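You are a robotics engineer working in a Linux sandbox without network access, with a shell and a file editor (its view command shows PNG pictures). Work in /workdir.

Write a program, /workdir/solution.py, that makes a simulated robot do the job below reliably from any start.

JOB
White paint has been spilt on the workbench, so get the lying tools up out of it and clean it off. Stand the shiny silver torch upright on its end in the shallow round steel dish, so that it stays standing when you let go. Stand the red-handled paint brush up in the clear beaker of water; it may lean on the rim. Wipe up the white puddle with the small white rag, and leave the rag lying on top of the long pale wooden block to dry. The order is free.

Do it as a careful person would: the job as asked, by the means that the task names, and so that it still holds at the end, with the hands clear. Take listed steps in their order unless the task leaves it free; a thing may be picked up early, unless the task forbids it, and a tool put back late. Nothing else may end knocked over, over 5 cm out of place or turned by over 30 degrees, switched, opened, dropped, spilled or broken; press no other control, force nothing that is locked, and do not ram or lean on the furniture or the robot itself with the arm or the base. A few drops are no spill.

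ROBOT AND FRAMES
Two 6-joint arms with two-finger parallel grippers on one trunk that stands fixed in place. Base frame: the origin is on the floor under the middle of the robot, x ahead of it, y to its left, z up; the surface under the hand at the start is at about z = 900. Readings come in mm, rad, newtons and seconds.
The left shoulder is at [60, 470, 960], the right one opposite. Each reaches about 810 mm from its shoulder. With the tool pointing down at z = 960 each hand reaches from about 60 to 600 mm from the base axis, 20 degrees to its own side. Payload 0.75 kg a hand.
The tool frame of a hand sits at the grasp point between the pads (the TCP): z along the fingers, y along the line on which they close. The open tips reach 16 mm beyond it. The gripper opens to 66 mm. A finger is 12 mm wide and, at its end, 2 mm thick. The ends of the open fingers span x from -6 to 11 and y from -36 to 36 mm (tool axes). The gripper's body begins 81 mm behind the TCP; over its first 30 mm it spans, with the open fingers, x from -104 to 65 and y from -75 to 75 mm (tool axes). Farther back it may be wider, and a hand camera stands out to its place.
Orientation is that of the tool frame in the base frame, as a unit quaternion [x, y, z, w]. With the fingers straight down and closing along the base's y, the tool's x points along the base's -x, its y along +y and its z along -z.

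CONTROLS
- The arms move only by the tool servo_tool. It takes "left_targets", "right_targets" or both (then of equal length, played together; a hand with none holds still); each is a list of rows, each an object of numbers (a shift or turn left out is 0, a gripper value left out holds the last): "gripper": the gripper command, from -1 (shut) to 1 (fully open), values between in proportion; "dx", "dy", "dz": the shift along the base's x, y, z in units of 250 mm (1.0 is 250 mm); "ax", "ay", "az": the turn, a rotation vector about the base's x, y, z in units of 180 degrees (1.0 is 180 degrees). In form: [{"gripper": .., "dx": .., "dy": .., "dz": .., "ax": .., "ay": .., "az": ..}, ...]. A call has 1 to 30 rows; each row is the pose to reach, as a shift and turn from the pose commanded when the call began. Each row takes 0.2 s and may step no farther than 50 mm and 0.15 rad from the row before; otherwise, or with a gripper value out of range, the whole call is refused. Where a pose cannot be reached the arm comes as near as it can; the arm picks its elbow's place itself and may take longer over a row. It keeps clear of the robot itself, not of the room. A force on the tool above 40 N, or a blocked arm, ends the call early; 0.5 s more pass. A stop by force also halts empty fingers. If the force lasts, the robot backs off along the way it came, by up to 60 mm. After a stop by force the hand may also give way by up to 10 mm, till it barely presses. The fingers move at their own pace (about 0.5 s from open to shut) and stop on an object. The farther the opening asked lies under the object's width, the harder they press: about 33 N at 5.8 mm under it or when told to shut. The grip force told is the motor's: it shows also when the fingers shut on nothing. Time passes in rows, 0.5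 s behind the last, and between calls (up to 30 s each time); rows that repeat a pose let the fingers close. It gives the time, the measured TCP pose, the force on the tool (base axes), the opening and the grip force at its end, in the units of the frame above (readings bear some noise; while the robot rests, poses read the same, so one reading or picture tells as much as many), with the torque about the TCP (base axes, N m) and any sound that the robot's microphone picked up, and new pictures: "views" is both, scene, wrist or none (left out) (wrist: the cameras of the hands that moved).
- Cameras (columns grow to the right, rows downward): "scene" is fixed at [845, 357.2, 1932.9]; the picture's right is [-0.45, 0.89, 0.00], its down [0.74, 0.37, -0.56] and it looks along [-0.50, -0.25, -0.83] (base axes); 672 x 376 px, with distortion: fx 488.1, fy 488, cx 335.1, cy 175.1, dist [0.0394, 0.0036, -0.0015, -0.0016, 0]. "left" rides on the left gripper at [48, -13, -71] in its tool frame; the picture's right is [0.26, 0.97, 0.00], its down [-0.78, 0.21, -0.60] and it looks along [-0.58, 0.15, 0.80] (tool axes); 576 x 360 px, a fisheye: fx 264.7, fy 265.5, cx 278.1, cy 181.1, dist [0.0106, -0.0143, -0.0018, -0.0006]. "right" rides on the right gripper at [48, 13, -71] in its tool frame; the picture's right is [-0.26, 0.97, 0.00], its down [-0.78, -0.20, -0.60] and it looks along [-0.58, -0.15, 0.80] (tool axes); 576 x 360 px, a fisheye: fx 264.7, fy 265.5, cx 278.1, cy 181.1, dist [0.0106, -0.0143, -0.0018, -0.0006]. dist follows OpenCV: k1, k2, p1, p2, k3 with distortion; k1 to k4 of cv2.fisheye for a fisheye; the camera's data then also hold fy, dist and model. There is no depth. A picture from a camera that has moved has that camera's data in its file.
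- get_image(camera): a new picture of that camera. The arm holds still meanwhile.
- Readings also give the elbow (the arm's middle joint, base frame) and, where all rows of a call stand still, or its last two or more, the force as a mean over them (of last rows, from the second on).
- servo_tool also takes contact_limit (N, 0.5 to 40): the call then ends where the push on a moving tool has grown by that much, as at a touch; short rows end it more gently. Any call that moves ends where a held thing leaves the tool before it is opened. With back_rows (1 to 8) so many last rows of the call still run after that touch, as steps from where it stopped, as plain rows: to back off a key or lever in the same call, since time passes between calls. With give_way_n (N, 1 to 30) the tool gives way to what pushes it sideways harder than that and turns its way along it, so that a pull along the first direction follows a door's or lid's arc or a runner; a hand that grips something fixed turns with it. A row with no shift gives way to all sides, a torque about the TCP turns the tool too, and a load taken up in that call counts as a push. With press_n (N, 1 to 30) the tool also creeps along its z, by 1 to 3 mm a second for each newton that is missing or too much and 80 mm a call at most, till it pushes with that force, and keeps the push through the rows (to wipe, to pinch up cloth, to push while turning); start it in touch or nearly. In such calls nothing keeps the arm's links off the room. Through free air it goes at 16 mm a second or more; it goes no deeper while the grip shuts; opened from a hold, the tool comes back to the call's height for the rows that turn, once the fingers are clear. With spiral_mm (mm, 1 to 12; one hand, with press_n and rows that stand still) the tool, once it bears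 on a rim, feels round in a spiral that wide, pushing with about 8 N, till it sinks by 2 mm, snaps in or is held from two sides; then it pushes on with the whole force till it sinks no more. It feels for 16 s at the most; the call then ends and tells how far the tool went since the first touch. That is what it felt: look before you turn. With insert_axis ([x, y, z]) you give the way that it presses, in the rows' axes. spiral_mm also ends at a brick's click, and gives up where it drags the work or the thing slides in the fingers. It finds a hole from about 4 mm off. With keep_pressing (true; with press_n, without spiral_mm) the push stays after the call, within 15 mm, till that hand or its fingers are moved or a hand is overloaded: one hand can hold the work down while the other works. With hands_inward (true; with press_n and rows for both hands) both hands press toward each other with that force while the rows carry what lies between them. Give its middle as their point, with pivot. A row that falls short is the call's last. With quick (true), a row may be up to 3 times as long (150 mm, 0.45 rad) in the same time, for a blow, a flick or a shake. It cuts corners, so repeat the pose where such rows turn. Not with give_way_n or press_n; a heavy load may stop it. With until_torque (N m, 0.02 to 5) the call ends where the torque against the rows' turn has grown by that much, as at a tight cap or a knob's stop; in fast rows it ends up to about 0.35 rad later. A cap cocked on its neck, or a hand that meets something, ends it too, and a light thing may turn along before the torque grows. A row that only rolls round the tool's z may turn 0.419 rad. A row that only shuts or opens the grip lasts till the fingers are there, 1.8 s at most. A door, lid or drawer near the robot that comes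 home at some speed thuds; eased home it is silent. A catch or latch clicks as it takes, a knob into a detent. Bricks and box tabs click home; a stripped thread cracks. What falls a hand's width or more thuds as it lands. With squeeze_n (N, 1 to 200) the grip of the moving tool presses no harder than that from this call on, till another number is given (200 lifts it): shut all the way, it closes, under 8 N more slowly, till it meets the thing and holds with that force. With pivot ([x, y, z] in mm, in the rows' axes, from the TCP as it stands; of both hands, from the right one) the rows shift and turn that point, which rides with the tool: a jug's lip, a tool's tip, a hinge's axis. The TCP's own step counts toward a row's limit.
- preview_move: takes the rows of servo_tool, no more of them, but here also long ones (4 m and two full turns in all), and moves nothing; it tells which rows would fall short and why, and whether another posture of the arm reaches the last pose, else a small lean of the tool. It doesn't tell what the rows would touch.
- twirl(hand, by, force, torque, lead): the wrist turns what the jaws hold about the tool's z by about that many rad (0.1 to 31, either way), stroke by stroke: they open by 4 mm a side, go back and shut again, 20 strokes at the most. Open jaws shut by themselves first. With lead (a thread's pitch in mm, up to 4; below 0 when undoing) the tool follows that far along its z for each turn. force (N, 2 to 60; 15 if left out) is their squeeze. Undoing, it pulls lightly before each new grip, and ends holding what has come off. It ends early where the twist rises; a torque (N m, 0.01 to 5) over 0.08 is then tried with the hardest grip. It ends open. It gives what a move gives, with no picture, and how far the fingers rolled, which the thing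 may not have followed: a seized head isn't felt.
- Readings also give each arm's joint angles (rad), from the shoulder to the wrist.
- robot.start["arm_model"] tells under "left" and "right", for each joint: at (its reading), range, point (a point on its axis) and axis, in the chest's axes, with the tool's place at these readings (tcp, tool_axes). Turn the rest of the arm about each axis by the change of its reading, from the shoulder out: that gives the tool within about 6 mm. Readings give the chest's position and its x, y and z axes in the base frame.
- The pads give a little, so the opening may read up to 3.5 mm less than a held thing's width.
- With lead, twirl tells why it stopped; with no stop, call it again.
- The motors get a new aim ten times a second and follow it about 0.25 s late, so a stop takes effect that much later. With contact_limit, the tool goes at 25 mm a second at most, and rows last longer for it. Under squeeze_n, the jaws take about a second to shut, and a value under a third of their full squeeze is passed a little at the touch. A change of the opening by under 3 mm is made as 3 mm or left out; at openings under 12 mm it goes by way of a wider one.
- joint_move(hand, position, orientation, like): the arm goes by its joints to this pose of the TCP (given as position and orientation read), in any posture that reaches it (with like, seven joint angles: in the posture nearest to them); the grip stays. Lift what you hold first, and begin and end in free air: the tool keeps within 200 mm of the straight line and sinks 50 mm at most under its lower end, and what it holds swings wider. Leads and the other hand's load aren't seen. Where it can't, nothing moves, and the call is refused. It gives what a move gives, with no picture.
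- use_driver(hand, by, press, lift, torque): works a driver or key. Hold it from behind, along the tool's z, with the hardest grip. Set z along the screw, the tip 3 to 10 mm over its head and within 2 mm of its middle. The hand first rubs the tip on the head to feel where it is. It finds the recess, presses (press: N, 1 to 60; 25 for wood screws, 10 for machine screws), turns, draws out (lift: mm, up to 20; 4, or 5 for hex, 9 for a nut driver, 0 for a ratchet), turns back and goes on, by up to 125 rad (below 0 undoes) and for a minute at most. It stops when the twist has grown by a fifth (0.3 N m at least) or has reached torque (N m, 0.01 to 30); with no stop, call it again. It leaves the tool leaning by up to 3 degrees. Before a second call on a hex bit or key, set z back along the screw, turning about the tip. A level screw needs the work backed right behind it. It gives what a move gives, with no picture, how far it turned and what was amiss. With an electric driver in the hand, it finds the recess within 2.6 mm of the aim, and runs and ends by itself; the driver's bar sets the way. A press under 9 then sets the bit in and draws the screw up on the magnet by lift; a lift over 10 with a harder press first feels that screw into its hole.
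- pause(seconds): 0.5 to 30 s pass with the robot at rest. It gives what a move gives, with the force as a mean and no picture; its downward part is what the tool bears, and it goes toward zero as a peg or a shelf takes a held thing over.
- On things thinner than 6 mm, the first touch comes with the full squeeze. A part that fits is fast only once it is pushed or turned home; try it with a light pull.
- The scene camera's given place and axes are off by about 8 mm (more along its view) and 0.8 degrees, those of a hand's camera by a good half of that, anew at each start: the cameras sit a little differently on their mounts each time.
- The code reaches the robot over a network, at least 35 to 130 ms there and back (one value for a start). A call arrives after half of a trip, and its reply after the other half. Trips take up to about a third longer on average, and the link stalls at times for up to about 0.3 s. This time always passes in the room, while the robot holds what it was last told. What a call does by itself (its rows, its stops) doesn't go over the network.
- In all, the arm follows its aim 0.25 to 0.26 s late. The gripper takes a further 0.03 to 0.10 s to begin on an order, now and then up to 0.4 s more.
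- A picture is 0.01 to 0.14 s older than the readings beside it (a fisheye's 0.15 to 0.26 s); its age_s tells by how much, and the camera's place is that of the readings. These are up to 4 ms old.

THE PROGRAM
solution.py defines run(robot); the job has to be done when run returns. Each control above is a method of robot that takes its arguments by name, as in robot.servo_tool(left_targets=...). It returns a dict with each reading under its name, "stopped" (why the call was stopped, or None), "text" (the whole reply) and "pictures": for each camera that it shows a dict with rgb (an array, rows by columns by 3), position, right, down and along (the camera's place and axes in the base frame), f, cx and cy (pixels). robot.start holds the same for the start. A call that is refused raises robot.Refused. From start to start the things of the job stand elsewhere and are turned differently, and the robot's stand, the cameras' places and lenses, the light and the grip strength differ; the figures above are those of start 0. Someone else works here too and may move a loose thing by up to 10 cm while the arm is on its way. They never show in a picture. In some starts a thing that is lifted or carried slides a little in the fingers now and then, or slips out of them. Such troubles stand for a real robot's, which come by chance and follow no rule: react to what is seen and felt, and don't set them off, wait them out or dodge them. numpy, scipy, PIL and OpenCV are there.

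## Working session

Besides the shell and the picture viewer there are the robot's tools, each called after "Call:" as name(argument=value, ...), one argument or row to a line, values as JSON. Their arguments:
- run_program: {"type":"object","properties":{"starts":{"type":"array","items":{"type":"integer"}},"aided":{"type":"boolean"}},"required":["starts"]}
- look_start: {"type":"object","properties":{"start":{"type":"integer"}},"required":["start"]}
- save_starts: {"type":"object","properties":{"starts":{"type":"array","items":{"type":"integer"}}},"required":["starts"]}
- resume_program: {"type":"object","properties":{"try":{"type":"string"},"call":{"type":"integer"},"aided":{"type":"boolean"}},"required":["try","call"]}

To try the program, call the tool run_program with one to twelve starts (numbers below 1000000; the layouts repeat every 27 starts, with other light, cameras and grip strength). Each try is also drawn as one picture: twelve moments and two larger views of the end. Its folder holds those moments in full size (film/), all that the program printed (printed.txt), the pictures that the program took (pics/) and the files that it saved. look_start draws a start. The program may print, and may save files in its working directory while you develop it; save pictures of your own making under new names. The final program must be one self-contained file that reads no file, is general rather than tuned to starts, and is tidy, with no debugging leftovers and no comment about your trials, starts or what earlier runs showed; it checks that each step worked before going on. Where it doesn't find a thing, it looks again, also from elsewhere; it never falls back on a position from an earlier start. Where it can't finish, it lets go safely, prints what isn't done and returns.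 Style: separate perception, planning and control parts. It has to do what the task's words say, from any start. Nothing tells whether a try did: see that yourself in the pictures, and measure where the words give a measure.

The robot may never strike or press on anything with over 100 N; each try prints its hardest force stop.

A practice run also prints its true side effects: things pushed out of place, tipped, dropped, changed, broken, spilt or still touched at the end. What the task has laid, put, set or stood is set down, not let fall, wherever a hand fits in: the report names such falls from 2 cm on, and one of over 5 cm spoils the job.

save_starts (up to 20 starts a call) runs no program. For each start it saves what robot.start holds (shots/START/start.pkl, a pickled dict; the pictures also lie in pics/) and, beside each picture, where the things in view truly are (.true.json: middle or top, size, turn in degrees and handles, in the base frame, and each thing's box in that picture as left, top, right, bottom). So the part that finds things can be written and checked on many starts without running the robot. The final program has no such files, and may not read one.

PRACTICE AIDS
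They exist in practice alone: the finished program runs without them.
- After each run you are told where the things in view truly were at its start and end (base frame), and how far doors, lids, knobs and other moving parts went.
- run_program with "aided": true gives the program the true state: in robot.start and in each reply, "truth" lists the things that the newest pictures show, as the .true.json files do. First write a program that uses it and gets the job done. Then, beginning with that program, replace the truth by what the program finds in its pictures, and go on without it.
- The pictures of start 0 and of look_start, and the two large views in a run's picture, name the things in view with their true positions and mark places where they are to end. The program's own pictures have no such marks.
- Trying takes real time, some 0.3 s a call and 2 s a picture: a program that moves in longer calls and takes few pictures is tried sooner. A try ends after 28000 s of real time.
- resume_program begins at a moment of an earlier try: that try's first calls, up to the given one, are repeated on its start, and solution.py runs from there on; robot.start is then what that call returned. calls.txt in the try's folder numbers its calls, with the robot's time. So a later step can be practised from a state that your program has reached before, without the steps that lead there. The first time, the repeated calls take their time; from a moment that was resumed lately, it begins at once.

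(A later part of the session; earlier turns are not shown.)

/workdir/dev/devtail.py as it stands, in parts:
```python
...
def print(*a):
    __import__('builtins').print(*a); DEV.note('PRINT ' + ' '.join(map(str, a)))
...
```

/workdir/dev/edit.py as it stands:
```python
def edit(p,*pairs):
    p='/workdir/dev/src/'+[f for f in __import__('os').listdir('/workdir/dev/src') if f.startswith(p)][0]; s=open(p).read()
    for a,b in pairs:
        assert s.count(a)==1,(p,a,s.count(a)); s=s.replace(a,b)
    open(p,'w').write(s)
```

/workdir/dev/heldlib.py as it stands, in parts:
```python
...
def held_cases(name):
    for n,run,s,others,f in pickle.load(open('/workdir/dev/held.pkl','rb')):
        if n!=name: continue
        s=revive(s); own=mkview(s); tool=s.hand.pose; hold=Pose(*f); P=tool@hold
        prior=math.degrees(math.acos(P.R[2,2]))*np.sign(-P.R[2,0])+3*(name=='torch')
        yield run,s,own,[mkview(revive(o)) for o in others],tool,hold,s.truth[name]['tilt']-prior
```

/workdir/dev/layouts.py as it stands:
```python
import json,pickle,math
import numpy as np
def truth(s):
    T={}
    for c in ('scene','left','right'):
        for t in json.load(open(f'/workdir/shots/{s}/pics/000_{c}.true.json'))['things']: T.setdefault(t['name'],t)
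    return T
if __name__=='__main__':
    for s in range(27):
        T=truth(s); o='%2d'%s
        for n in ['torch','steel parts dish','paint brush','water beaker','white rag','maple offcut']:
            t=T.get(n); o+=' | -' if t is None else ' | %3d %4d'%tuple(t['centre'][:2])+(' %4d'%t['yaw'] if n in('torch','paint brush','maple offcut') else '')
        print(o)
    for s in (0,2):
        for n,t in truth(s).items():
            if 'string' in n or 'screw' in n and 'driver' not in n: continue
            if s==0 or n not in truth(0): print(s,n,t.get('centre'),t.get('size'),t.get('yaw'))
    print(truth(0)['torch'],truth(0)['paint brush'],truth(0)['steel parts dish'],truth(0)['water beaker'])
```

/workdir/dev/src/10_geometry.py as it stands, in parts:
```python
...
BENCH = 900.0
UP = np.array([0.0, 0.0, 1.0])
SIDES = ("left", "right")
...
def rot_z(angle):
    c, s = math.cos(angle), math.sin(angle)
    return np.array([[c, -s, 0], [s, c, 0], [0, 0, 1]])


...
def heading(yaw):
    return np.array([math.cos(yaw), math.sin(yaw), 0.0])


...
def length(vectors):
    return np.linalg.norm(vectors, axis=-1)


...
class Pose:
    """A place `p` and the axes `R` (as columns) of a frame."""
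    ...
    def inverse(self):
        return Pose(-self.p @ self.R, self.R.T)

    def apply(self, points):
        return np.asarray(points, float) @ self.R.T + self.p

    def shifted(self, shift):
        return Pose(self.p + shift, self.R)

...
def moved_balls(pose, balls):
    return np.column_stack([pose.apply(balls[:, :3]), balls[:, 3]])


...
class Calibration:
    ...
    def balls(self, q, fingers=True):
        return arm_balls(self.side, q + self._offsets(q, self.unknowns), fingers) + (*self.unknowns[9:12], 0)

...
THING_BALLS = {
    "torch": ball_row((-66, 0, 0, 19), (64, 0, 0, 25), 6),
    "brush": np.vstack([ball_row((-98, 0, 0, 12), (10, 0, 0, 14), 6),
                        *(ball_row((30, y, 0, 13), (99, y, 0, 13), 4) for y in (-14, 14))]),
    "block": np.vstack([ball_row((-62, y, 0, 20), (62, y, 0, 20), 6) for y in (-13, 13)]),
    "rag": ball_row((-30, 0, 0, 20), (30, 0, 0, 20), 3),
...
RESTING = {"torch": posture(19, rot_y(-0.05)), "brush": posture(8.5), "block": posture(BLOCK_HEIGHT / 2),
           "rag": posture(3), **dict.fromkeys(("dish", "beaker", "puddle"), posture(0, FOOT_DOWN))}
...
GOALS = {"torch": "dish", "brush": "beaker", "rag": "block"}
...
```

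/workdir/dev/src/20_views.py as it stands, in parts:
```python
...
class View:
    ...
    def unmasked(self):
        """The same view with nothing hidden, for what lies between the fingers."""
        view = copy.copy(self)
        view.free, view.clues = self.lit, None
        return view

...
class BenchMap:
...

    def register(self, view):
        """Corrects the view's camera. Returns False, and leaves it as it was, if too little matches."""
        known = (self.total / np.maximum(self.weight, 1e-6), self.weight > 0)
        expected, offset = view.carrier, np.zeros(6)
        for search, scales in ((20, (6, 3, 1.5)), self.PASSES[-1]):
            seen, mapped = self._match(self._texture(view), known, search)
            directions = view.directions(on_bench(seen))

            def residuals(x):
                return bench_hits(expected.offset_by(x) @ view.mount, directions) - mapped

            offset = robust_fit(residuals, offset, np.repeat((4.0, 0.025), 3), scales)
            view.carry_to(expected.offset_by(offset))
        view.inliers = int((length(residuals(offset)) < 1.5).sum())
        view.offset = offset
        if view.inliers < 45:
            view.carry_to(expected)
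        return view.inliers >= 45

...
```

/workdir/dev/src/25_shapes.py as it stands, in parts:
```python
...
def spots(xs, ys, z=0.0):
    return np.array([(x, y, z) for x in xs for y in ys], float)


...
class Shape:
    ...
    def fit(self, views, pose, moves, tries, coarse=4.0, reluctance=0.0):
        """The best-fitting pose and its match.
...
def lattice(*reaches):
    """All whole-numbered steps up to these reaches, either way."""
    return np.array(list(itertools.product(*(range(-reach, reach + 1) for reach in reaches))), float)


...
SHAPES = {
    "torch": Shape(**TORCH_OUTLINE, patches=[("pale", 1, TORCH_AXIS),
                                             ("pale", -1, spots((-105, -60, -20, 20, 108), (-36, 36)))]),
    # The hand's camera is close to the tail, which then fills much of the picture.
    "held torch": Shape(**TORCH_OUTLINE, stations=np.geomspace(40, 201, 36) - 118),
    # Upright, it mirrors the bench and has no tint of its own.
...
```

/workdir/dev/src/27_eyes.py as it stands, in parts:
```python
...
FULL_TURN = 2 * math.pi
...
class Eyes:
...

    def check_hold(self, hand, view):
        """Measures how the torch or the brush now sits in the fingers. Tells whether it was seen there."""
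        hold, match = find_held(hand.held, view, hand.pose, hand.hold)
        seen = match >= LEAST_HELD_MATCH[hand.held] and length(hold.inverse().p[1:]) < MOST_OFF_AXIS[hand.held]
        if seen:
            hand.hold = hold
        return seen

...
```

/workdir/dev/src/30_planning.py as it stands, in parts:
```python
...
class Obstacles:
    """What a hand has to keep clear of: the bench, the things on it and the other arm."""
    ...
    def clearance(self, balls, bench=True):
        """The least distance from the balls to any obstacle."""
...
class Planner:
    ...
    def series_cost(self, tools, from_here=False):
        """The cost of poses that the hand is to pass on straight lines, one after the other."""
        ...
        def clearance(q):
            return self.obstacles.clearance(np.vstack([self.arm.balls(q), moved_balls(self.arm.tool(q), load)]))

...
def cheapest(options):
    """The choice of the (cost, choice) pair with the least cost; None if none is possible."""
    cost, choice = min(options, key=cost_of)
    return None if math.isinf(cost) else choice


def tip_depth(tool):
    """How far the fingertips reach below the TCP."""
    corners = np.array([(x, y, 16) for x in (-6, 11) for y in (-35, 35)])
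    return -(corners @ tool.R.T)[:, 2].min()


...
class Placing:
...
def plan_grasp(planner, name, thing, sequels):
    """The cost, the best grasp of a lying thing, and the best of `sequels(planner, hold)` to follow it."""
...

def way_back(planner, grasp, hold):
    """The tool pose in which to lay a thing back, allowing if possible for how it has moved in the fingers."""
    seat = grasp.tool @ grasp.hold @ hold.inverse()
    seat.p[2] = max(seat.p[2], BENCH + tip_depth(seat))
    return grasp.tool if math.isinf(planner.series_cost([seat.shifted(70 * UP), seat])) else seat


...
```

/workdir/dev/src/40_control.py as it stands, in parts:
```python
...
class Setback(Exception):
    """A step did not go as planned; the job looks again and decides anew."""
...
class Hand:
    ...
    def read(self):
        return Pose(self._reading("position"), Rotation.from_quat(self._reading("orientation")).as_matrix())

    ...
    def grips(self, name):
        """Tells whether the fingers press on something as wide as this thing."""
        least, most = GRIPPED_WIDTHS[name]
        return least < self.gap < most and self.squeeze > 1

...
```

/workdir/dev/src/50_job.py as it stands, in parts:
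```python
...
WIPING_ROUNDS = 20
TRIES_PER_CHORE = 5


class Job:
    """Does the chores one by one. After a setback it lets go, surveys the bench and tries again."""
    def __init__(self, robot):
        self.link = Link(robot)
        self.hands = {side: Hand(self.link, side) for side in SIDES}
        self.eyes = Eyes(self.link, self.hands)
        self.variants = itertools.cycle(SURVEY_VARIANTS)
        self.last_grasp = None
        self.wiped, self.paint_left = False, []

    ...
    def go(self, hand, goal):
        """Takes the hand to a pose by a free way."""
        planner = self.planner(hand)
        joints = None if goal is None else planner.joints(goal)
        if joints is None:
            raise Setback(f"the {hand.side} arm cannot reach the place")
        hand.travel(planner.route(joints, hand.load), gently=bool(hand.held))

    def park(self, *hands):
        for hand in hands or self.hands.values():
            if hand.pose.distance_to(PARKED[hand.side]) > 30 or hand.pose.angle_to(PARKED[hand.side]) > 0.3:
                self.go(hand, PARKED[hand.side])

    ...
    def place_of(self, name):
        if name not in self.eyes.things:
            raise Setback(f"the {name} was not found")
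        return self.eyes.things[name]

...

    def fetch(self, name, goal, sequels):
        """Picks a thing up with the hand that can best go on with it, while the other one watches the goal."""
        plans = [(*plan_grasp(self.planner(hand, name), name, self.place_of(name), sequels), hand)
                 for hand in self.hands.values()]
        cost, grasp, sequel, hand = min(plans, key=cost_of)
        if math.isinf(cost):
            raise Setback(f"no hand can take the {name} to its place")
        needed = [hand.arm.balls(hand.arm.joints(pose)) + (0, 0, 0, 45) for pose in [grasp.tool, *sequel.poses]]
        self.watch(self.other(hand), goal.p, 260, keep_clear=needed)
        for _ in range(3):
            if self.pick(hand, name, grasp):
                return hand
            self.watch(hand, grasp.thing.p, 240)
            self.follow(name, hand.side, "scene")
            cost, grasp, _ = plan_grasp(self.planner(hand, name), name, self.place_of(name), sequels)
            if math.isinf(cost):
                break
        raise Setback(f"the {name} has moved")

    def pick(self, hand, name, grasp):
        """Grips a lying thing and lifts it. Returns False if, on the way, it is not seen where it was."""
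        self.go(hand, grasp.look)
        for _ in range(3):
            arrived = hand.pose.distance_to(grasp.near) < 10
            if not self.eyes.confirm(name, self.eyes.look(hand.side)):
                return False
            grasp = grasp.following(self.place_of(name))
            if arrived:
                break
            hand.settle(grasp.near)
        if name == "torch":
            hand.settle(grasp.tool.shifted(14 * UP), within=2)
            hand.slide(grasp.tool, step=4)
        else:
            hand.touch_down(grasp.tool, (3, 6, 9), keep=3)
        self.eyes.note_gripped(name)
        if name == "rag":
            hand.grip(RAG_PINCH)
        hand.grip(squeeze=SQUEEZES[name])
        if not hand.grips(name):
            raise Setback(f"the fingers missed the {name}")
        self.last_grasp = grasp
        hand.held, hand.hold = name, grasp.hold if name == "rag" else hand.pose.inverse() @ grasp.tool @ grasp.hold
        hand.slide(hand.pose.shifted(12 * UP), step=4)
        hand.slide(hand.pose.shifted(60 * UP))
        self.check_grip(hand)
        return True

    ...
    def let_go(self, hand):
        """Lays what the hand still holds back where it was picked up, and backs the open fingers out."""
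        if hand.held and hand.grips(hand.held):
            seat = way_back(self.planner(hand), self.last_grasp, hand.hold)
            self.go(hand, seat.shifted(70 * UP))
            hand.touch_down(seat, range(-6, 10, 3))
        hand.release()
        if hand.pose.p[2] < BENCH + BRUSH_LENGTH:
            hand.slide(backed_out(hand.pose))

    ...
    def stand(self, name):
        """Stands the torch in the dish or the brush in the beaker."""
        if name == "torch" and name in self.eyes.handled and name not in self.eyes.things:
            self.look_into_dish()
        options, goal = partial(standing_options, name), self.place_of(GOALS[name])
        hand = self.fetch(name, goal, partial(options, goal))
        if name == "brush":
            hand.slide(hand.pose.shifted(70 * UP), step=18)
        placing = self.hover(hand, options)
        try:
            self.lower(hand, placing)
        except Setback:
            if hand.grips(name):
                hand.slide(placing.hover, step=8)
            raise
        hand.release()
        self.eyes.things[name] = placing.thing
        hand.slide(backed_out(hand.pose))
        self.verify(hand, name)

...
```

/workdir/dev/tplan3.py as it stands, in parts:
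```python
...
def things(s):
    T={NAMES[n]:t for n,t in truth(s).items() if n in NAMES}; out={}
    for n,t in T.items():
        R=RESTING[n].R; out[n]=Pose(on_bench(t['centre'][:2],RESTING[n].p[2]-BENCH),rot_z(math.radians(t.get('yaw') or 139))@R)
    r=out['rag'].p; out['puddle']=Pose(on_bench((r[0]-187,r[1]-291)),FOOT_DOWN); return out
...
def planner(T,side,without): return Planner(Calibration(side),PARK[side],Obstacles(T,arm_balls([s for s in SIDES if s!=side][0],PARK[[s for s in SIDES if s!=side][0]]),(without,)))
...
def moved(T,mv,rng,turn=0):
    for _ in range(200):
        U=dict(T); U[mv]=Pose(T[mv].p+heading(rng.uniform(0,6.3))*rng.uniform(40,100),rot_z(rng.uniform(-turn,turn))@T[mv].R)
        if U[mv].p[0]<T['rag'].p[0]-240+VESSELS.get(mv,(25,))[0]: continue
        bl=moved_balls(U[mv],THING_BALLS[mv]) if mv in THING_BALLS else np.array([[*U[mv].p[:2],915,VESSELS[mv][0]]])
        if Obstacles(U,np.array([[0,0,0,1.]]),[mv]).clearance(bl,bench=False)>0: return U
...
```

```bash
cd /workdir && cat dev/heldview.py; cat dev/heldlib.py; cat dev/heldset.py; cat dev/t29.py; head -22 runs/036_start13/notes.txt | cut -c1-170; python dev/heldview.py 3 036_start6:37,46,103 036_start16:45,57,124
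```

```text
exec(open('/workdir/dev/lib.py').read())
# heldview.py cols RUN:i,j ... : own-camera pictures with the hold that the program then believed (green)
cols=int(sys.argv[1]); ims=[]
for a in sys.argv[2:]:
    run,idx=a.split(':'); S=shots('/workdir/runs/'+run)
    for i in idx.split(','):
        k=[k for k,s in enumerate(S) if s.i>=int(i)][0]; s=S[k]
        while s.hand is None or s.cam not in s.ex['holds']: k-=1; s=S[k]
        v=mkview(s); name,p,R=s.ex['holds'][s.cam]; hold=Pose(p,R); tool=s.hand.pose
        new,m=find_held(name,v,tool,hold)
        im=bgr(v.rgb); shp=SHAPES['held torch' if name=='torch' else name]
        draw(im,v,shp,tool@hold,(0,255,255)); draw(im,v,shp,tool@new,(0,255,0))
        cv2.putText(im,'%s %d m%.2f'%(run,s.i,m),(4,14),0,.45,(0,255,255)); ims.append(im)
save(ims,cols)
exec(open('/workdir/dev/lib.py').read())
def revive(d):
    s=Shot(); s.__dict__.update(d); s.hands={h:Hand(FakeLink(d['st']),h) for h in SIDES}; s.hand=s.hands.get(s.cam); return s
def held_cases(name):
    for n,run,s,others,f in pickle.load(open('/workdir/dev/held.pkl','rb')):
        if n!=name: continue
        s=revive(s); own=mkview(s); tool=s.hand.pose; hold=Pose(*f); P=tool@hold
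        prior=math.degrees(math.acos(P.R[2,2]))*np.sign(-P.R[2,0])+3*(name=='torch')
        yield run,s,own,[mkview(revive(o)) for o in others],tool,hold,s.truth[name]['tilt']-prior
exec(open('/workdir/dev/lib.py').read())
import os
def cases(name,runs):
    for run in runs:
        if not os.path.exists(run+'/log.pkl'): continue
        try: S=shots(run)
        except Exception as e: continue
        first=None
        for k,s in enumerate(S):
            h=s.ex.get('holds',{}).get(s.cam)
            if not any(x[0]==name for x in s.ex.get('holds',{}).values()): first=None
            if not h or h[0]!=name or name not in s.truth: continue
            if first is None: first=Pose(h[1],h[2])
            others=[o for o in S[k+1:k+3] if o.i-s.i<=2]
            yield run.split('/')[-1],s,others,first
if __name__=='__main__':
    out=[]
    for name in ('torch','brush'):
      for run,s,others,first in cases(name,sorted(glob.glob('/workdir/runs/0[23]*'))):
        s.hand.arm.unknowns=s.ex['unknowns'][s.cam]; P=s.hand.pose@first; T=s.truth[name]
        print(name,run,s.i,len(others),'prior tilt %.0f truth %s'%(math.degrees(math.acos(P.R[2,2]))*np.sign(-P.R[2,0])+3*(name=='torch'),T['tilt']),'d',(P.p-T['centre']).round(),'seen' if name in s.seen else '')
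        out.append((name,run,s,others,first))
    pickle.dump([(n,r,s.__dict__|{'hands':None,'hand':None,'st':s.hand.link.readings},[o.__dict__|{'hands':None,'hand':None,'st':s.hand.link.readings} for o in os_],(f.p,f.R)) for n,r,s,os_,f in out],open('/workdir/dev/held.pkl','wb'))
exec(open('/workdir/dev/heldlib.py').read())
for name in ('torch','brush'):
    o=[]
    for run,s,own,others,tool,hold,e in held_cases(name):
        if run in('034_start6','034_start7') and s.i>190*(run[-1]=='7')+125*(run[-1]=='6'): continue
        h,m=find_held(name,own,tool,hold); P=tool@h; sw=math.degrees(math.acos(P.R[2,2]))*np.sign(-P.R[2,0])+3*(name=='torch')-s.truth[name]['tilt']
        o.append((m,length(h.inverse().p[1:]),sw))
        if abs(sw)>4 or m<(.27 if name=='torch' else .5): print(name,run,s.i,'m%.2f off%.0f err%.0f'%o[-1],h.inverse().p)
    o=np.array(o); ok=np.abs(o[:,2])<5; print(name,len(o),'match',np.percentile(o[ok,0],(0,10,50,100))*100,'off',np.percentile(o[ok,1],(0,50,90,100)))
S=shots('/workdir/runs/035_start13')
for i in (205,223,241):
    k=[k for k,s in enumerate(S) if s.i>=i][0]; vs=[mkview(s) for s in S[k-4:k+1]]; dish=Pose(*S[k].ex['things']['dish'])
    print([('%.2f'%m,(P.p-S[k].truth['torch']['centre']).round(),round(math.degrees(P.yaw))) for r in TORCH_ACROSS_DISH for P,m in [find_resting('torch',SHAPES['torch'],vs,Grid.around(dish.p,50,10.),r)]])
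for tag,vs in (('own',[mkview([s for s in S if s.i==69][0])]),('empty',survey_views('/workdir/runs/035_start13')[1])):
    print(tag,[('%.2f'%m,(P.p-S[k].truth['torch']['centre']).round(),round(math.degrees(P.yaw))) for r in TORCH_ACROSS_DISH for P,m in [find_resting('torch',SHAPES['torch'],vs,Grid.around(dish.p,50,10.),r)]],find_standing('torch',vs,dish)[1])
2 t1 grip 66.0 z1189.9 l F[ 3 -2  4] g66.1/0.0
3 t2 grip 66.0 z1142.7 r F[-1 -1 -3] g66.1/0.0
21 t22 rest dish n48 l0 m0.62 at[541 108 900] y0 t90 d[  0  -2 -21] ty4.0 tt0
21 t22 rest torch n48 l0 m0.73 at[375 311 919] y2 t-3 d[-2 -2 -3] ty2.0 tt0
21 t22 rest beaker n48 l0 m0.48 at[488 -68 900] y0 t90 d[  0  -3 -60] ty-70.0 tt0
21 t22 rest brush n48 l0 m0.80 at[ 550 -342  908] y-119 t-0 d[5 0 0] ty-120.0 tt0
21 t22 rest block n48 l0 m0.82 at[355 491 910] y80 t-0 d[ 0 -1  0] ty80.0 tt0
21 t22 rest rag n48 l0 m0.67 at[545 238 903] y138 t-0 d[ 0 -3  0] tyNone ttNone
21 t22 rest puddle n48 l0 m0.88 at[360 -53 900] y0 t90
21 t22 plan torch left cost0.9 along0 tilt0.35
25 t38 rest torch n3 l0 m0.73 at[374 311 919] y2 t-3 d[-3 -2 -3] ty2.0 tt0
28 t41 rest torch n3 l0 m0.73 at[383 311 919] y3 t-3 d[ 6 -2 -3] ty2.0 tt0
31 t46 grip 0 z901.2 l F[ 1 -2 10] g28.0/19.8
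33 t49 STOP stopped in row 6 (left hand): the held thing left the tool; the commanded pose is now the measured one
33 t49 PRINT Setback: the thing slipped out of the fingers.
34 t51 grip 66.0 z971.6 l F[ 3 -3  3] g65.5/0.0
36 t54 grip 66.0 z1131.7 r F[-3 -3 -5] g66.1/0.1
54 t76 rest dish n3 l0 m0.60 at[541 108 900] y0 t90 d[  0  -2 -21] ty4.0 tt0
54 t76 stand torch m0.06 at[483 126 996] y0 t90 d[ 116 -165   76] ty3.0 tt72
54 t76 rest torch n48 l0 m0.71 at[366 293 919] y-0 t-3 d[-1  2 -1] ty3.0 tt72
54 t76 rest beaker n3 l0 m0.47 at[488 -69 900] y0 t90 d[  0  -4 -60] ty-70.0 tt0
54 t76 rest brush n48 l0 m0.77 at[ 550 -341  908] y-120 t-0 d[5 1 0] ty-120.0 tt0
```

View /workdir/view/m0.png

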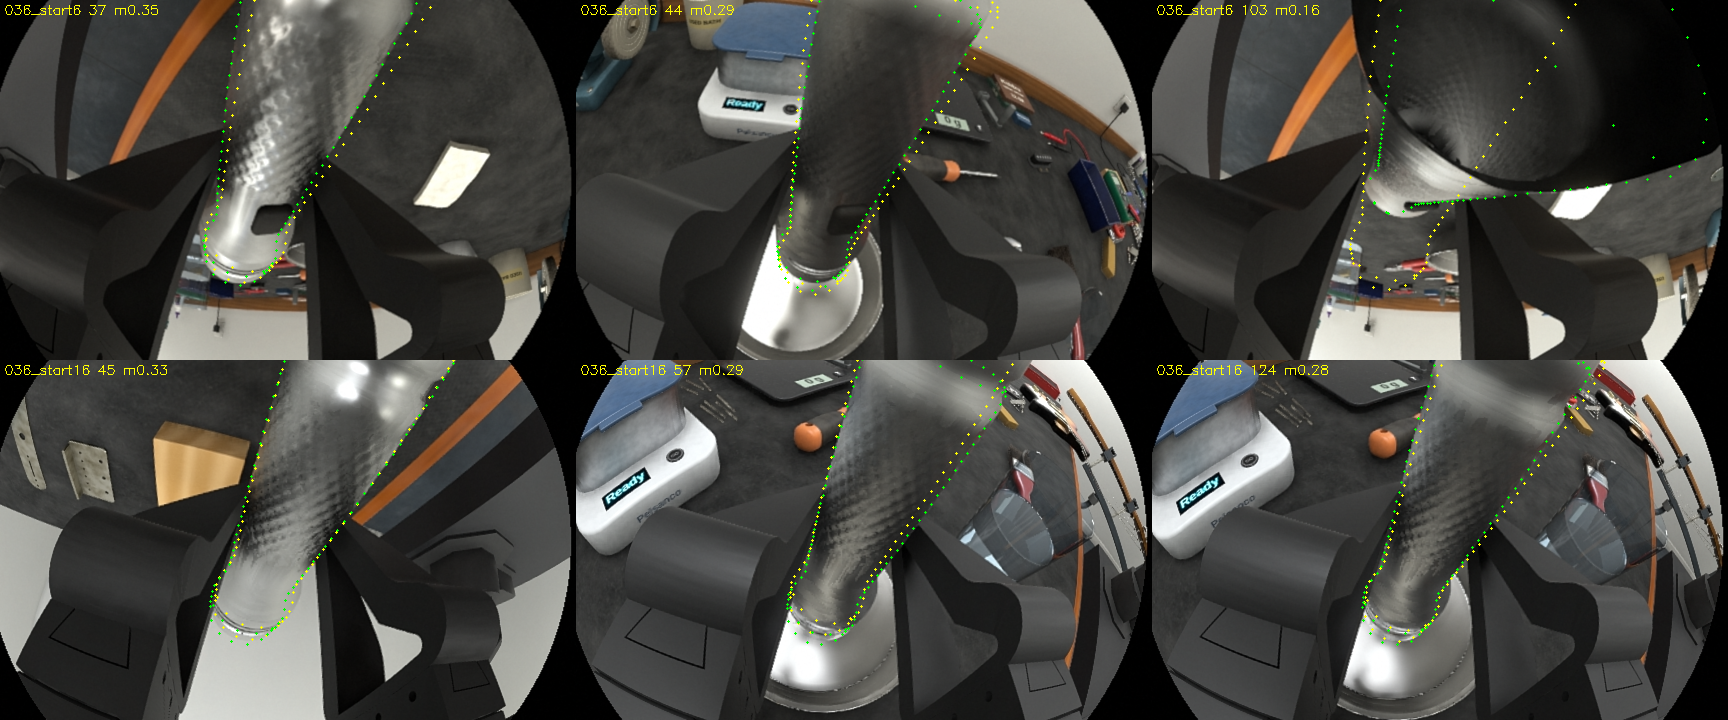

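```bash
cd /workdir && sed -i "s#runs/0\[23\]\*#runs/0[34]*#" dev/heldset.py && python dev/heldset.py | grep torch | awk '{print $2,$3,$7,$9,$11,$12,$13,$14}' | column -c 200 | head -40; cat > dev/t31.py <<'EOF'
exec(open('/workdir/dev/heldlib.py').read())
def fh(view,tool,hold,ax,nx,rel):
    x, y, z = tool.R.T
    thing = tool @ hold
    shifts = [(*shift, 0, 0, 0) for shift in (ax * thing.R[:,0], 3 * z, 2 * y)]
    turns = [(*np.cross(turn, thing.p - tool.p), *turn) for turn in (0.05 * y, 0.02 * z, 0.02 * x)]
    pose, match = SHAPES['held torch'].fit([view.unmasked()], thing, np.array(shifts + turns), lattice(nx, 3, 1, 10, 0, 0), coarse=2.0, reluctance=rel)
    return tool.inverse() @ pose, match
C=list(held_cases('torch'))
for cfg in ((4,6,.007),(2,6,.007),(1.2,6,.007),(0.01,0,.007)):
    o=[]; last=None
    for run,s,own,others,tool,hold,e in C:
        if abs(e)>6: continue
        key=(run,tuple(hold.p)); prior=cur if key==last else hold; last=key
        h,m=fh(own,tool,prior,*cfg); cur=h; P=tool@h; T=s.truth['torch']
        sw=math.degrees(math.acos(P.R[2,2]))*np.sign(-P.R[2,0])+3-T['tilt']
        P0=tool@hold
        o.append((m*100,(P.p-T['centre'])@P.R[:,0],(P0.p-T['centre'])@P0.R[:,0],sw,e,length(h.inverse().p[1:])))
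    o=np.array(o); print(cfg,len(o)); print(np.percentile(o,(0,10,50,90,100),axis=0).T)
EOF
python dev/t31.py
```

```text
(4, 6, 0.007) 56
[[ 22.   27.   30.6  36.9  47.5]
 [-10.8  -7.2   0.5  12.2  24.9]
 [-15.4  -5.9  -1.3   5.6   9.2]
 [ -7.1  -2.   -0.3   0.5   3.1]
 [ -0.9  -0.3   0.1   2.8   4.3]
 [  0.8   1.2   2.6   4.9   6.3]]
(2, 6, 0.007) 56
[[ 20.8  27.   30.6  37.   46.5]
 [-11.   -6.7  -0.1   8.9  15.6]
 [-15.4  -5.9  -1.3   5.6   9.2]
 [ -7.1  -2.6  -0.4   0.6   2.7]
 [ -0.9  -0.3   0.1   2.8   4.3]
 [  0.7   1.2   2.4   5.2   7. ]]
(1.2, 6, 0.007) 56
[[ 20.7  26.4  30.6  37.2  47.4]
 [-11.   -6.8  -0.1   6.3  15.8]
 [-15.4  -5.9  -1.3   5.6   9.2]
 [ -5.7  -2.4  -0.4   0.8  16.3]
 [ -0.9  -0.3   0.1   2.8   4.3]
 [  0.6   1.    2.6   5.    6.9]]
(0.01, 0, 0.007) 56
[[ 20.2  24.3  28.2  36.6  47.3]
 [-15.4  -5.9  -1.    5.5   9.9]
 [-15.4  -5.9  -1.3   5.6   9.2]
 [ -5.3  -2.8  -0.5   0.5   1. ]
 [ -0.9  -0.3   0.1   2.8   4.3]
 [  0.4   1.3   2.4   5.1   7.1]]bash: column: command not found
```

```bash
cd /workdir && cat > /tmp/e1.py <<'EOF'
import sys; sys.path.insert(0,'/workdir/dev')
from edit import edit
edit('27',
('''    shifts = [(*shift, 0, 0, 0) for shift in (4 * x, 3 * z, 2 * y)]
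    thing = tool @ hold
''','''    thing = tool @ hold
    # Seen from so close behind, the torch shows little of a slide along its length.
    shape, slide = (SHAPES["held torch"], 2) if name == "torch" else (SHAPES[name], 4)
    shifts = [(*shift, 0, 0, 0) for shift in (slide * thing.R[:, 0], 3 * z, 2 * y)]
'''),
('''    shape = SHAPES["held torch" if name == "torch" else name]
''',''))
edit('50',('range(-5, 20, 4)','range(-5, 32, 4)'))
EOF
python /tmp/e1.py; python dev/t29.py 2>&1 | head -24; grep -n -E "torch|touch|grip|PRINT" runs/036_start1/notes.txt | cut -c1-160 | head -22; grep -E "brush" runs/036_start6/notes.txt | cut -c1-160| tail -14; grep -E "brush" runs/036_start10/notes.txt | cut -c1-160| tail -14
```

```text
torch 034_start9 40 m0.27 off1 err-1 [-24.6  -0.5  -1.1]
torch 035_start12 37 m0.43 off4 err-7 [-20.6  -0.3   4.5]
torch 035_start12 42 m0.26 off2 err0 [-26.1   0.5   1.8]
torch 035_start12 49 m0.26 off3 err-0 [-26.5  -0.1   3.4]
torch 035_start13 35 m0.17 off11 err-23 [-31.8   4.6 -10.5]
torch 035_start13 41 m0.14 off12 err-31 [-24.3  -3.4 -11. ]
torch 035_start13 46 m0.05 off6 err-37 [-31.8  -1.2   5.6]
torch 035_start13 51 m0.08 off13 err-30 [-31.1  -1.3 -12.5]
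torch 035_start13 56 m0.11 off13 err-30 [-26.4  -0.2 -12.6]
torch 035_start14 50 m0.27 off2 err-1 [-23.    2.2  -1.1]
torch 035_start14 56 m0.26 off3 err-1 [-23.8   0.8   2.6]
torch 036_start1 57 m0.26 off4 err0 [-5.5 -3.8 -2.1]
torch 036_start10 49 m0.25 off4 err-1 [ 3.7  2.3 -3.4]
torch 036_start13 68 m0.31 off2 err-72 [-6.6  0.3  2.4]
torch 036_start13 73 m0.21 off2 err-1 [ 2.8 -1.6  0.8]
torch 036_start13 80 m0.26 off4 err1 [ 2.6 -3.3  1.6]
torch 036_start16 45 m0.32 off1 err-107 [-5.  -0.6  0.8]
torch 036_start16 114 m0.34 off1 err-108 [-5.8 -0.2  1.2]
torch 036_start16 124 m0.27 off2 err0 [-5.8 -0.3  1.9]
torch 036_start6 103 m0.21 off9 err-2 [-15.9  -1.1   8.7]
torch 036_start6 275 m0.27 off3 err0 [-4.6  1.4  3. ]
torch 65 match [20.5 26.2 30.4 46.5] off [1.  2.6 5.1 8.7]
brush 035_start14 168 m0.43 off8 err2 [-58.1   0.7   7.5]
brush 035_start14 175 m0.48 off7 err-1 [-57.8   0.5   7. ]
1:2 t1 grip 66.0 z1190.5 l F[ 0 -2  2] g66.1/0.0
2:3 t2 grip 66.0 z1141.6 r F[1 0 0] g66.1/0.0
4:21 t23 rest torch n48 l0 m0.68 at[398 130 919] y108 t-3 d[ 3 -2 -3] ty108.0 tt0
10:21 t23 plan torch left cost31.2 along-12 tilt0.05
11:25 t41 rest torch n3 l0 m0.51 at[398 180 919] y103 t-3 d[  9 -23  -3] ty105.0 tt0
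12:29 t48 rest torch n3 l0 m0.50 at[401 183 919] y100 t-3 d[ 12 -20  -3] ty105.0 tt0
13:29 t48 rest torch n27 l0 m0.66 at[391 201 919] y106 t-3 d[ 2 -2 -3] ty105.0 tt0
14:29 t48 plan torch left cost5.9 along0 tilt0.35
15:32 t56 rest torch n3 l0 m0.70 at[389 208 919] y106 t-3 d[ 0  5 -3] ty105.0 tt0
16:37 t61 rest torch n3 l0 m0.65 at[391 202 919] y106 t-3 d[ 2 -1 -3] ty105.0 tt0
17:41 t66 grip 0 z903.0 l F[ 3 -7 15] g26.6/30.3
18:45 t70 held torch m0.36 ch[-5.9  5.3 -0.3][-0.3 -0.5 -0.6] at[388 205 991] y92 t-3 d[ 1  4 -2] ty92.0 tt1
19:52 t80 held torch m0.30 ch[-1.8 -0.8  0.5][-0.6  0.2 -0.7] at[ 610   87 1050] y-160 t89 d[ 5 -5 -4] ty-58.0 tt93
21:57 t85 held torch m0.29 ch[-2.3  1.5 -2.6][0.2 0.1 0.6] at[ 601   87 1022] y9 t89 d[ 1 -3 -7] ty-39.0 tt94
22:60 t90 touch True l err[0.3 1.  6.7][ 0.1 -0.1  0.1] F[ 2 -3 -6] g26.6/30.6
23:61 t91 grip 66.0 z1003.1 l F[ 0 -1 -6] g65.4/0.1
25:64 t94 stand torch m0.29 at[612  82 996] y0 t90 d[ 4 -5  0] ty-47.0 tt93
29:77 t118 touch True l err[ 1.4 -0.5 -0.3][-0.1 -0.2 -0.1] F[ 4 -1 10] g65.4/0.0
30:78 t120 grip 12.0 z898.8 l F[ 3 -2 11] g11.8/1.4
31:79 t121 grip 0 z898.8 l F[ 4 -2 10] g11.8/1.7
33:92 t139 touch True l err[-3.2  2.1 -2.7][-0.5  0.2 -0.1] F[ 1 -3 -7] g6.8/1.4
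34:100 t154 touch True l err[-0.6  1.  -0.6][-0.1  0.2  0.2] F[ 0  1 -9] g6.8/1.8
205 t298 plan brush right cost0.8 along-58 tilt0.15
209 t304 rest brush n3 l0 m0.79 at[ 497 -324  908] y3 t-0 d[-10  -6   0] ty3.0 tt0
212 t308 rest brush n3 l0 m0.54 at[ 466 -371  908] y0 t-0 d[12 -4  0] ty1.0 tt0
216 t311 rest brush n3 l0 m0.26 at[ 448 -349  908] y-49 t-0 d[-6 18  0] ty1.0 tt0
216 t311 rest brush n27 l0 m0.77 at[ 443 -373  908] y1 t-0 d[-11  -6   0] ty1.0 tt0
216 t311 plan brush right cost0.8 along-58 tilt0.15
219 t314 rest brush n3 l0 m0.80 at[ 443 -373  908] y1 t-0 d[-11  -6   0] ty1.0 tt0
222 t317 rest brush n3 l0 m0.80 at[ 444 -373  908] y1 t-0 d[-10  -6   0] ty1.0 tt0
230 t327 held brush m0.74 ch[-0.4  0.2 -2.4][ 0.1 -1.2  0.4] at[ 444 -375  977] y0 t-1 d[-11  -6   3] ty1.0 tt2
238 t338 held brush m0.60 ch[ 2.3  1.  -0.3][0.9 2.1 0.4] at[ 484 -161 1155] y-99 t81 d[-4 -8  3] ty-97.0 tt81
243 t343 held brush m0.61 ch[-0.1 -1.2  1.8][-0.3  0.2 -0.2] at[ 480 -159 1123] y-94 t79 d[-5 -5  2] ty-94.0 tt79
246 t346 held brush m0.61 ch[ 0.9  1.1 -0. ][-0.2 -0.5 -0.1] at[ 480 -162 1077] y-93 t78 d[-5 -4  3] ty-93.0 tt79
252 t354 stand brush m0.73 at[ 487 -148 1007] y-103 t70 d[-3 -6  5] ty-98.0 tt61
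314 t441 stand brush m0.61 at[ 489 -143 1006] y-103 t59 d[-1 -1  4] ty-98.0 tt61
136 t208 plan brush right cost2.2 along-58 tilt-0.05
140 t215 rest brush n3 l0 m0.80 at[ 420 -303  908] y-71 t-0 d[0 5 0] ty-71.0 tt0
143 t218 rest brush n3 l0 m0.42 at[ 381 -272  908] y-72 t-0 d[  5 -18   0] ty-73.0 tt0
147 t224 rest brush n3 l0 m0.22 at[ 407 -319  908] y117 t-0 d[ 31 -65   0] ty-73.0 tt0
147 t224 rest brush n27 l0 m0.54 at[ 376 -247  908] y-73 t-0 d[0 7 0] ty-73.0 tt0
147 t224 plan brush right cost9.7 along-58 tilt-0.25
150 t230 rest brush n3 l0 m0.79 at[ 376 -249  908] y-73 t-0 d[0 5 0] ty-73.0 tt0
154 t234 rest brush n3 l0 m0.75 at[ 376 -249  908] y-74 t-0 d[0 5 0] ty-73.0 tt0
163 t244 held brush m0.67 ch[-7.9  3.7  3.2][-0.6  0.2 -3.9] at[ 369 -258  975] y-84 t0 d[-1 -4 -6] ty-82.0 tt3
172 t254 held brush m0.57 ch[ 8.6  1.8 -1.2][ 0.5 -0.2 -1.9] at[ 449 -101 1162] y-57 t78 d[0 4 4] ty-56.0 tt78
176 t258 held brush m0.60 ch[ 0.4  0.4 -0.2][-0.1  0.2 -0.2] at[ 447  -97 1125] y-68 t79 d[2 3 4] ty-67.0 tt79
179 t262 held brush m0.60 ch[-0.4 -0.3  0.4][ 0.2 -0.1  0.2] at[ 446  -97 1071] y-70 t78 d[1 4 4] ty-68.0 tt78
186 t270 stand brush m0.68 at[ 438  -78 1003] y-67 t63 d[-4  8  1] ty-67.0 tt61
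206 t298 stand brush m0.68 at[ 443  -85 1008] y-64 t63 d[1 1 6] ty-67.0 tt61
```

View /workdir/runs/036_start1/film.png

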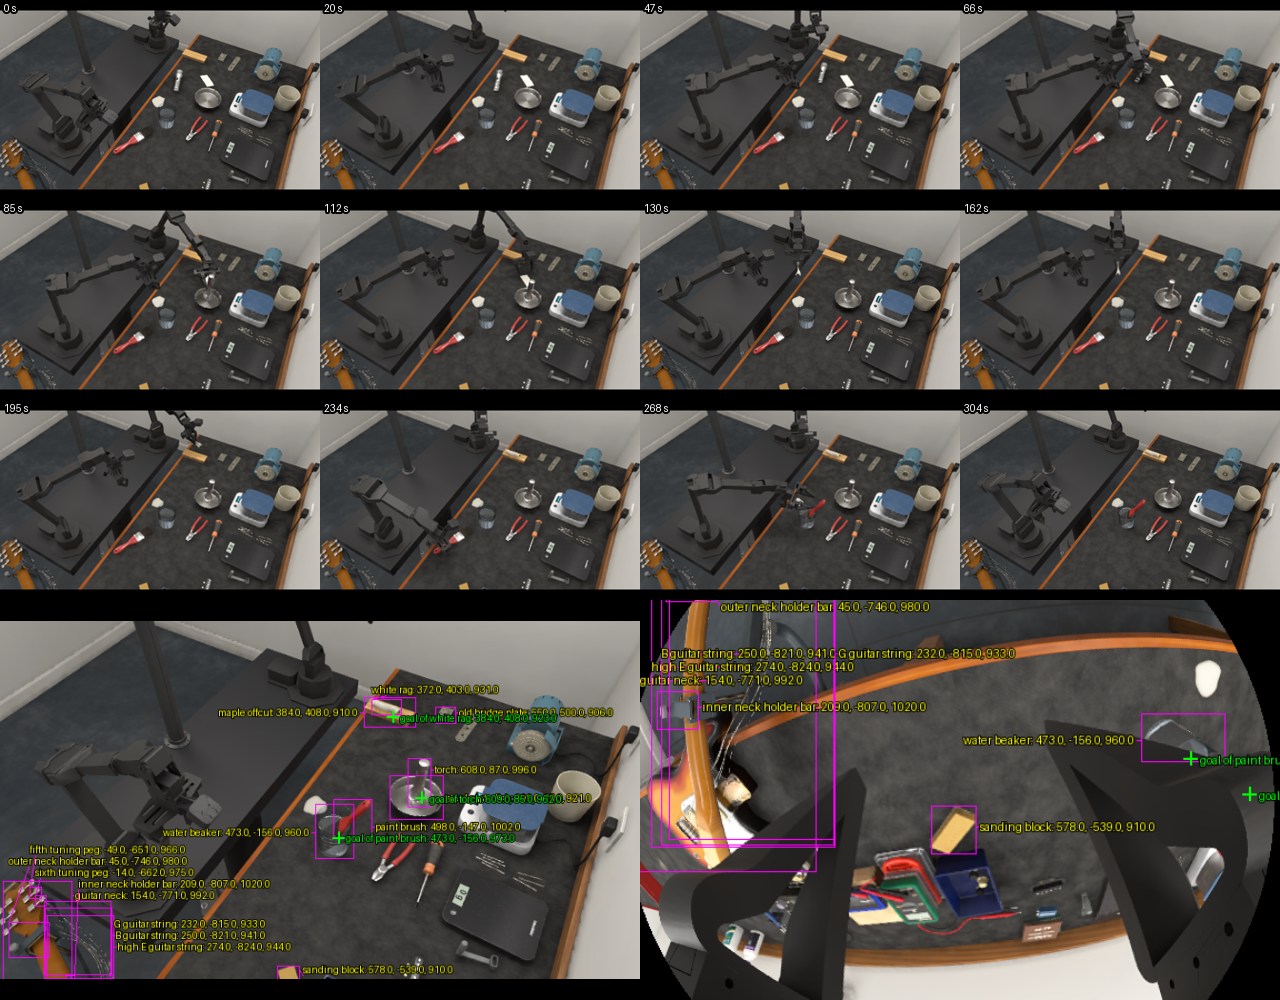

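```bash
cd /workdir && cat > /tmp/e1.py <<'EOF'
import sys; sys.path.insert(0,'/workdir/dev')
from edit import edit
edit('20',
('''    def register(self, view):''','''    def bare(self, points):
        """Tells for each point whether the bench was seen bare there."""
        cells = np.round((points[:, :2] - self.GRID.low) / self.GRID.step).astype(int)
        return ((cells >= 0) & (cells < self.weight.shape)).all(axis=1) & (
            self.weight[tuple(np.clip(cells, 0, np.array(self.weight.shape) - 1).T)] > 0)

    def register(self, view):'''))
edit('27',
('''    def check_hold(self, hand, view):''','''    def has_room(self, name, pose):
        """Tells whether the torch or the brush could be laid at a pose: amid the things, and on bare bench."""
        amid = cv2.convexHull(np.float32([seen.p[:2] for seen in self.first_seen.values()]))
        needed = pose.apply(spots(range(-110, 111, 10), range(-40, 41, 10)))
        own_place = (np.abs(self.first_seen[name].inverse().apply(needed)[:, :2]) < (125, 40)).all(axis=1)
        return cv2.pointPolygonTest(amid, pose.p[:2].tolist(), True) > -15 and (own_place | self.map.bare(needed)).all()

    def check_hold(self, hand, view):'''))
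edit('30',
('''def way_back(planner, grasp, hold):
    """The tool pose in which to lay a thing back, allowing if possible for how it has moved in the fingers."""
    seat = grasp.tool @ grasp.hold @ hold.inverse()
    seat.p[2] = max(seat.p[2], BENCH + tip_depth(seat))
    return grasp.tool if math.isinf(planner.series_cost([seat.shifted(70 * UP), seat])) else seat
''','''def seat_for(planner, placing, hold):
    """The tool pose in which to lay a thing down, allowing if possible for how it has moved in the fingers."""
    seat = replace(placing, hold=hold).seat
    seat.p[2] = max(seat.p[2], BENCH + tip_depth(seat))
    return placing.seat if math.isinf(planner.series_cost([seat.shifted(placing.rise * UP), seat])) else seat


def places_near(name, thing, obstacles):
    """Poses, shifted and turned from the present one, in which a thing would lie clear of the obstacles."""
    shifts = [(0, 0, 0)] + [distance * heading(k * FULL_TURN / 6) for distance in (60, 120) for k in range(6)]
    poses = [Pose((0, 0, 0), rot_z(thing.yaw + turn)) @ RESTING[name] for turn in (0, -0.7, 0.7, -1.4, 1.4)]
    poses = [pose.shifted(thing.p * (1, 1, 0) + shift) for pose in poses for shift in shifts]
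    return [pose for pose in poses if obstacles.clearance(moved_balls(pose, THING_BALLS[name]), bench=False) > 25]


def moving_options(places, planner, hold):
    """Ways to lay a held thing down again at one of the (cost, pose) places."""
    placings = [(cost, Placing(pose, hold, 70.0)) for cost, pose in places]
    return [(cost + planner.series_cost(placing.poses, from_here=True), placing) for cost, placing in placings]
'''))
edit('50',
('''TRIES_PER_CHORE = 5
''','''TRIES_PER_CHORE = 5
# What it costs, on the planner's scale, to lay a thing down elsewhere and take it up again.
DETOUR_COST = 18.0
'''),
('''        self.last_grasp = None
''','''        self.way_out = None  # where to lay the held thing if it has to be let go
'''),
('''    def fetch(self, name, goal, sequels):
        """Picks a thing up with the hand that can best go on with it, while the other one watches the goal."""
        plans = [(*plan_grasp(self.planner(hand, name), name, self.place_of(name), sequels), hand)
                 for hand in self.hands.values()]
        cost, grasp, sequel, hand = min(plans, key=cost_of)
        if math.isinf(cost):
''','''    def best_plan(self, name, thing, sequels):
        """The cost, the grasp, the sequel and the hand of the best way to take a thing from a pose and go on."""
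        return min(((*plan_grasp(self.planner(hand, name), name, thing, sequels), hand) for hand in self.hands.values()),
                   key=cost_of)

    def make_handy(self, name, goal, sequels):
        """If a thing lies so that no hand can well take it to its goal, lays it down where one can."""
        thing = self.place_of(name)
        direct_cost = self.best_plan(name, thing, sequels)[0]
        if direct_cost < DETOUR_COST:
            return
        others = Obstacles(self.eyes.things, self.hands["left"].balls(), (name,))
        places = [(self.best_plan(name, pose, sequels)[0], pose) for pose in places_near(name, thing, others)
                  if self.eyes.has_room(name, pose)]
        moves = partial(moving_options, places)
        if places and self.best_plan(name, thing, moves)[0] + DETOUR_COST < direct_cost:
            hand = self.fetch(name, goal, moves)
            self.way_out = cheapest(moves(self.planner(hand), hand.hold)) or self.way_out
            self.let_go(hand)
            self.eyes.things[name] = self.way_out.thing
            self.park()

    def fetch(self, name, goal, sequels):
        """Picks a thing up with the hand that can best go on with it, while the other one watches the goal."""
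        first_cost, grasp, sequel, hand = self.best_plan(name, self.place_of(name), sequels)
        if math.isinf(first_cost):
'''),
('''            if math.isinf(cost):
                break
        raise Setback(f"the {name} has moved")''','''            if cost > first_cost + DETOUR_COST:
                break
        raise Setback(f"the {name} has moved")'''),
('''        self.last_grasp = grasp
''','''        self.way_out = Placing(grasp.tool @ grasp.hold, grasp.hold, 70.0)
'''),
('''        """Lays what the hand still holds back where it was picked up, and backs the open fingers out."""
        if hand.held and hand.grips(hand.held):
            seat = way_back(self.planner(hand), self.last_grasp, hand.hold)
            self.go(hand, seat.shifted(70 * UP))
''','''        """Lays down what the hand still holds, and backs the open fingers out."""
        if hand.held and hand.grips(hand.held):
            seat = seat_for(self.planner(hand), self.way_out, hand.hold)
            self.go(hand, seat.shifted(self.way_out.rise * UP))
'''),
('''        hand = self.fetch(name, goal, partial(options, goal))
''','''        self.make_handy(name, goal, partial(options, goal))
        hand = self.fetch(name, goal, partial(options, goal))
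'''))
EOF
python /tmp/e1.py; cat > dev/tplan4.py <<'EOF'
exec(open('/workdir/dev/tplan3.py').read().split("if __name__")[0])
name=sys.argv[1]; rng=np.random.default_rng(1)
def best(T,thing,seq): return min([(*plan_grasp(planner(T,s,name),name,thing,seq),s) for s in SIDES],key=cost_of)
n=0
for k in range(162):
    T=things(k%27); U=moved(T,name,rng,.55) if k>=27 else T; seq=partial(standing_options,name,U[GOALS[name]]); c=best(U,U[name],seq)[0]
    if c<18: continue
    t=time.time(); hull=cv2.convexHull(np.float32([P.p[:2] for P in T.values()]))
    ob=Obstacles(U,np.array([[0,0,0,1.]]),(name,)); ob.balls=np.vstack([ob.balls,moved_balls(U['rag'],THING_BALLS['rag']),[[*U['puddle'].p,40]]])
    edge=T['rag'].p[0]-240
    ps=[p for p in places_near(name,U[name],ob) if cv2.pointPolygonTest(hull,p.p[:2].tolist(),True)>-15 and p.apply(spots((-110,110),(-40,40)))[:,0].min()>edge+20]
    places=[(best(U,p,seq)[0],p) for p in ps]
    r=best(U,U[name],partial(moving_options,places)) if places else (math.inf,None,None)
    print(k%27,U[name].p[:2].astype(int),round(math.degrees(U[name].yaw)),'direct %.0f places %d detour %.0f'%(c,len(places),r[0]),*(() if r[2] is None else (r[3],r[2].thing.p[:2].astype(int),round(math.degrees(r[2].thing.yaw)))),'%.0fs'%(time.time()-t),flush=True)
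EOF
(timeout 500 python dev/tplan4.py torch > /tmp/p_torch.txt 2>&1 &  timeout 500 python dev/tplan4.py brush > /tmp/p_brush.txt 2>&1; wait); cat /tmp/p_torch.txt; echo; cat /tmp/p_brush.txt
```

```text
1 [395 132] 108 direct 31 places 8 detour 5 left [425 183] 68 4s
1 [426  75] 111 direct inf places 6 detour 32 left [456 127] 71 2s
11 [474 211] 140 direct inf places 9 detour 9 left [444 263] 100 3s
25 [439  80] -84 direct 19 places 2 detour 19 left [409 132] -84 0s
1 [444 156] 125 direct inf places 10 detour 4 left [384 260] 84 5s
11 [429 142] 133 direct inf places 11 detour 13 left [489 246] 93 4s
18 [489  91] -101 direct inf places 8 detour inf 2s
11 [446 142] 88 direct 41 places 8 detour 15 left [476 194] 88 3s
16 [503 223] 103 direct 42 places 9 detour 8 left [533 275] 63 4s
20 [416 130] 94 direct 31 places 4 detour 8 left [386 182] 94 2s
1 [434 149] 90 direct 26 places 9 detour 4 left [374 253] 90 4s
8 [420 185] 161 direct 24 places 11 detour 4 left [420 185] -119 5s
24 [325 100] 132 direct 30 places 7 detour 7 left [385 204] 91 5s
11 [474 121] 143 direct inf places 12 detour 34 left [444 173] 103 3s

13 [ 630 -355] -102 direct inf places 0 detour inf 0s
20 [ 495 -232] -176 direct inf places 3 detour inf 0s
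10 [ 407 -236] -67 direct inf places 8 detour inf 1s
16 [ 589 -253] -106 direct inf places 3 detour inf 0s
8 [ 427 -186] -156 direct inf places 1 detour inf 0s
```

```bash
cd /workdir && cat > /tmp/e1.py <<'EOF'
import sys; sys.path.insert(0,'/workdir/dev')
from edit import edit
edit('30',
('''        styles = [(abs(along + 58) / 10 + 3 * abs(tilt - 0.15), thing, along, tilt)
                  for along in (-58, -72) for tilt in np.arange(-0.35, 0.5, 0.1)]''',
'''        styles = [(abs(along + 58) / 8 + 3 * abs(tilt - 0.15), thing, along, tilt)
                  for along in (-58, -72, -30, 35) for tilt in np.arange(-0.35, 0.5, 0.1)]'''))
edit('40',('"brush": (17, 34)','"brush": (15, 55)'))
EOF
python /tmp/e1.py; (timeout 500 python dev/tplan3.py rag > /tmp/p_rag.txt 2>&1 &  timeout 500 python dev/tplan4.py brush > /tmp/p_brush.txt 2>&1; wait); cat /tmp/p_brush.txt; echo; cat /tmp/p_rag.txt; python dev/tplan3.py brush
```

```text
13 [ 630 -355] -102 direct inf places 0 detour inf 0s
20 [ 495 -232] -176 direct inf places 3 detour 22 right [ 465 -284] 144 0s

rag 0:l4 1:l2 2:l2 3:l3 4:l2 5:l4 6:l2 7:l2 8:l2 9:l2 10:l3 11:l2 12:l3 13:l6 14:l2 15:l3 16:l6 17:l2 18:l2 19:l4 20:l3 21:l3 22:l3 23:l1 24:l2 25:l3 26:l2 3s
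  moved rag inf 1 >10 5 of 81 2:[520 176]161>[302 467] cinf
  moved block inf 0 >10 0 of 81 
brush 0:r1 1:r1 2:r1 3:r1 4:r2 5:r2 6:r1 7:r1 8:r5 9:r1 10:r2 11:r2 12:r3 13:r6 14:r1 15:r1 16:r2 17:r2 18:r2 19:r1 20:r9 21:r2 22:r1 23:r1 24:r1 25:r1 26:r3 5s
  moved brush inf 1 >10 5 of 81 8:[ 435 -176]-162>[495 -81] cinf
  moved beaker inf 3 >10 4 of 81 0:[ 343 -238]171>[ 431 -186] cinf; 20:[ 471 -291]-159>[ 490 -196] cinf; 0:[ 343 -238]171>[ 427 -172] cinf
```

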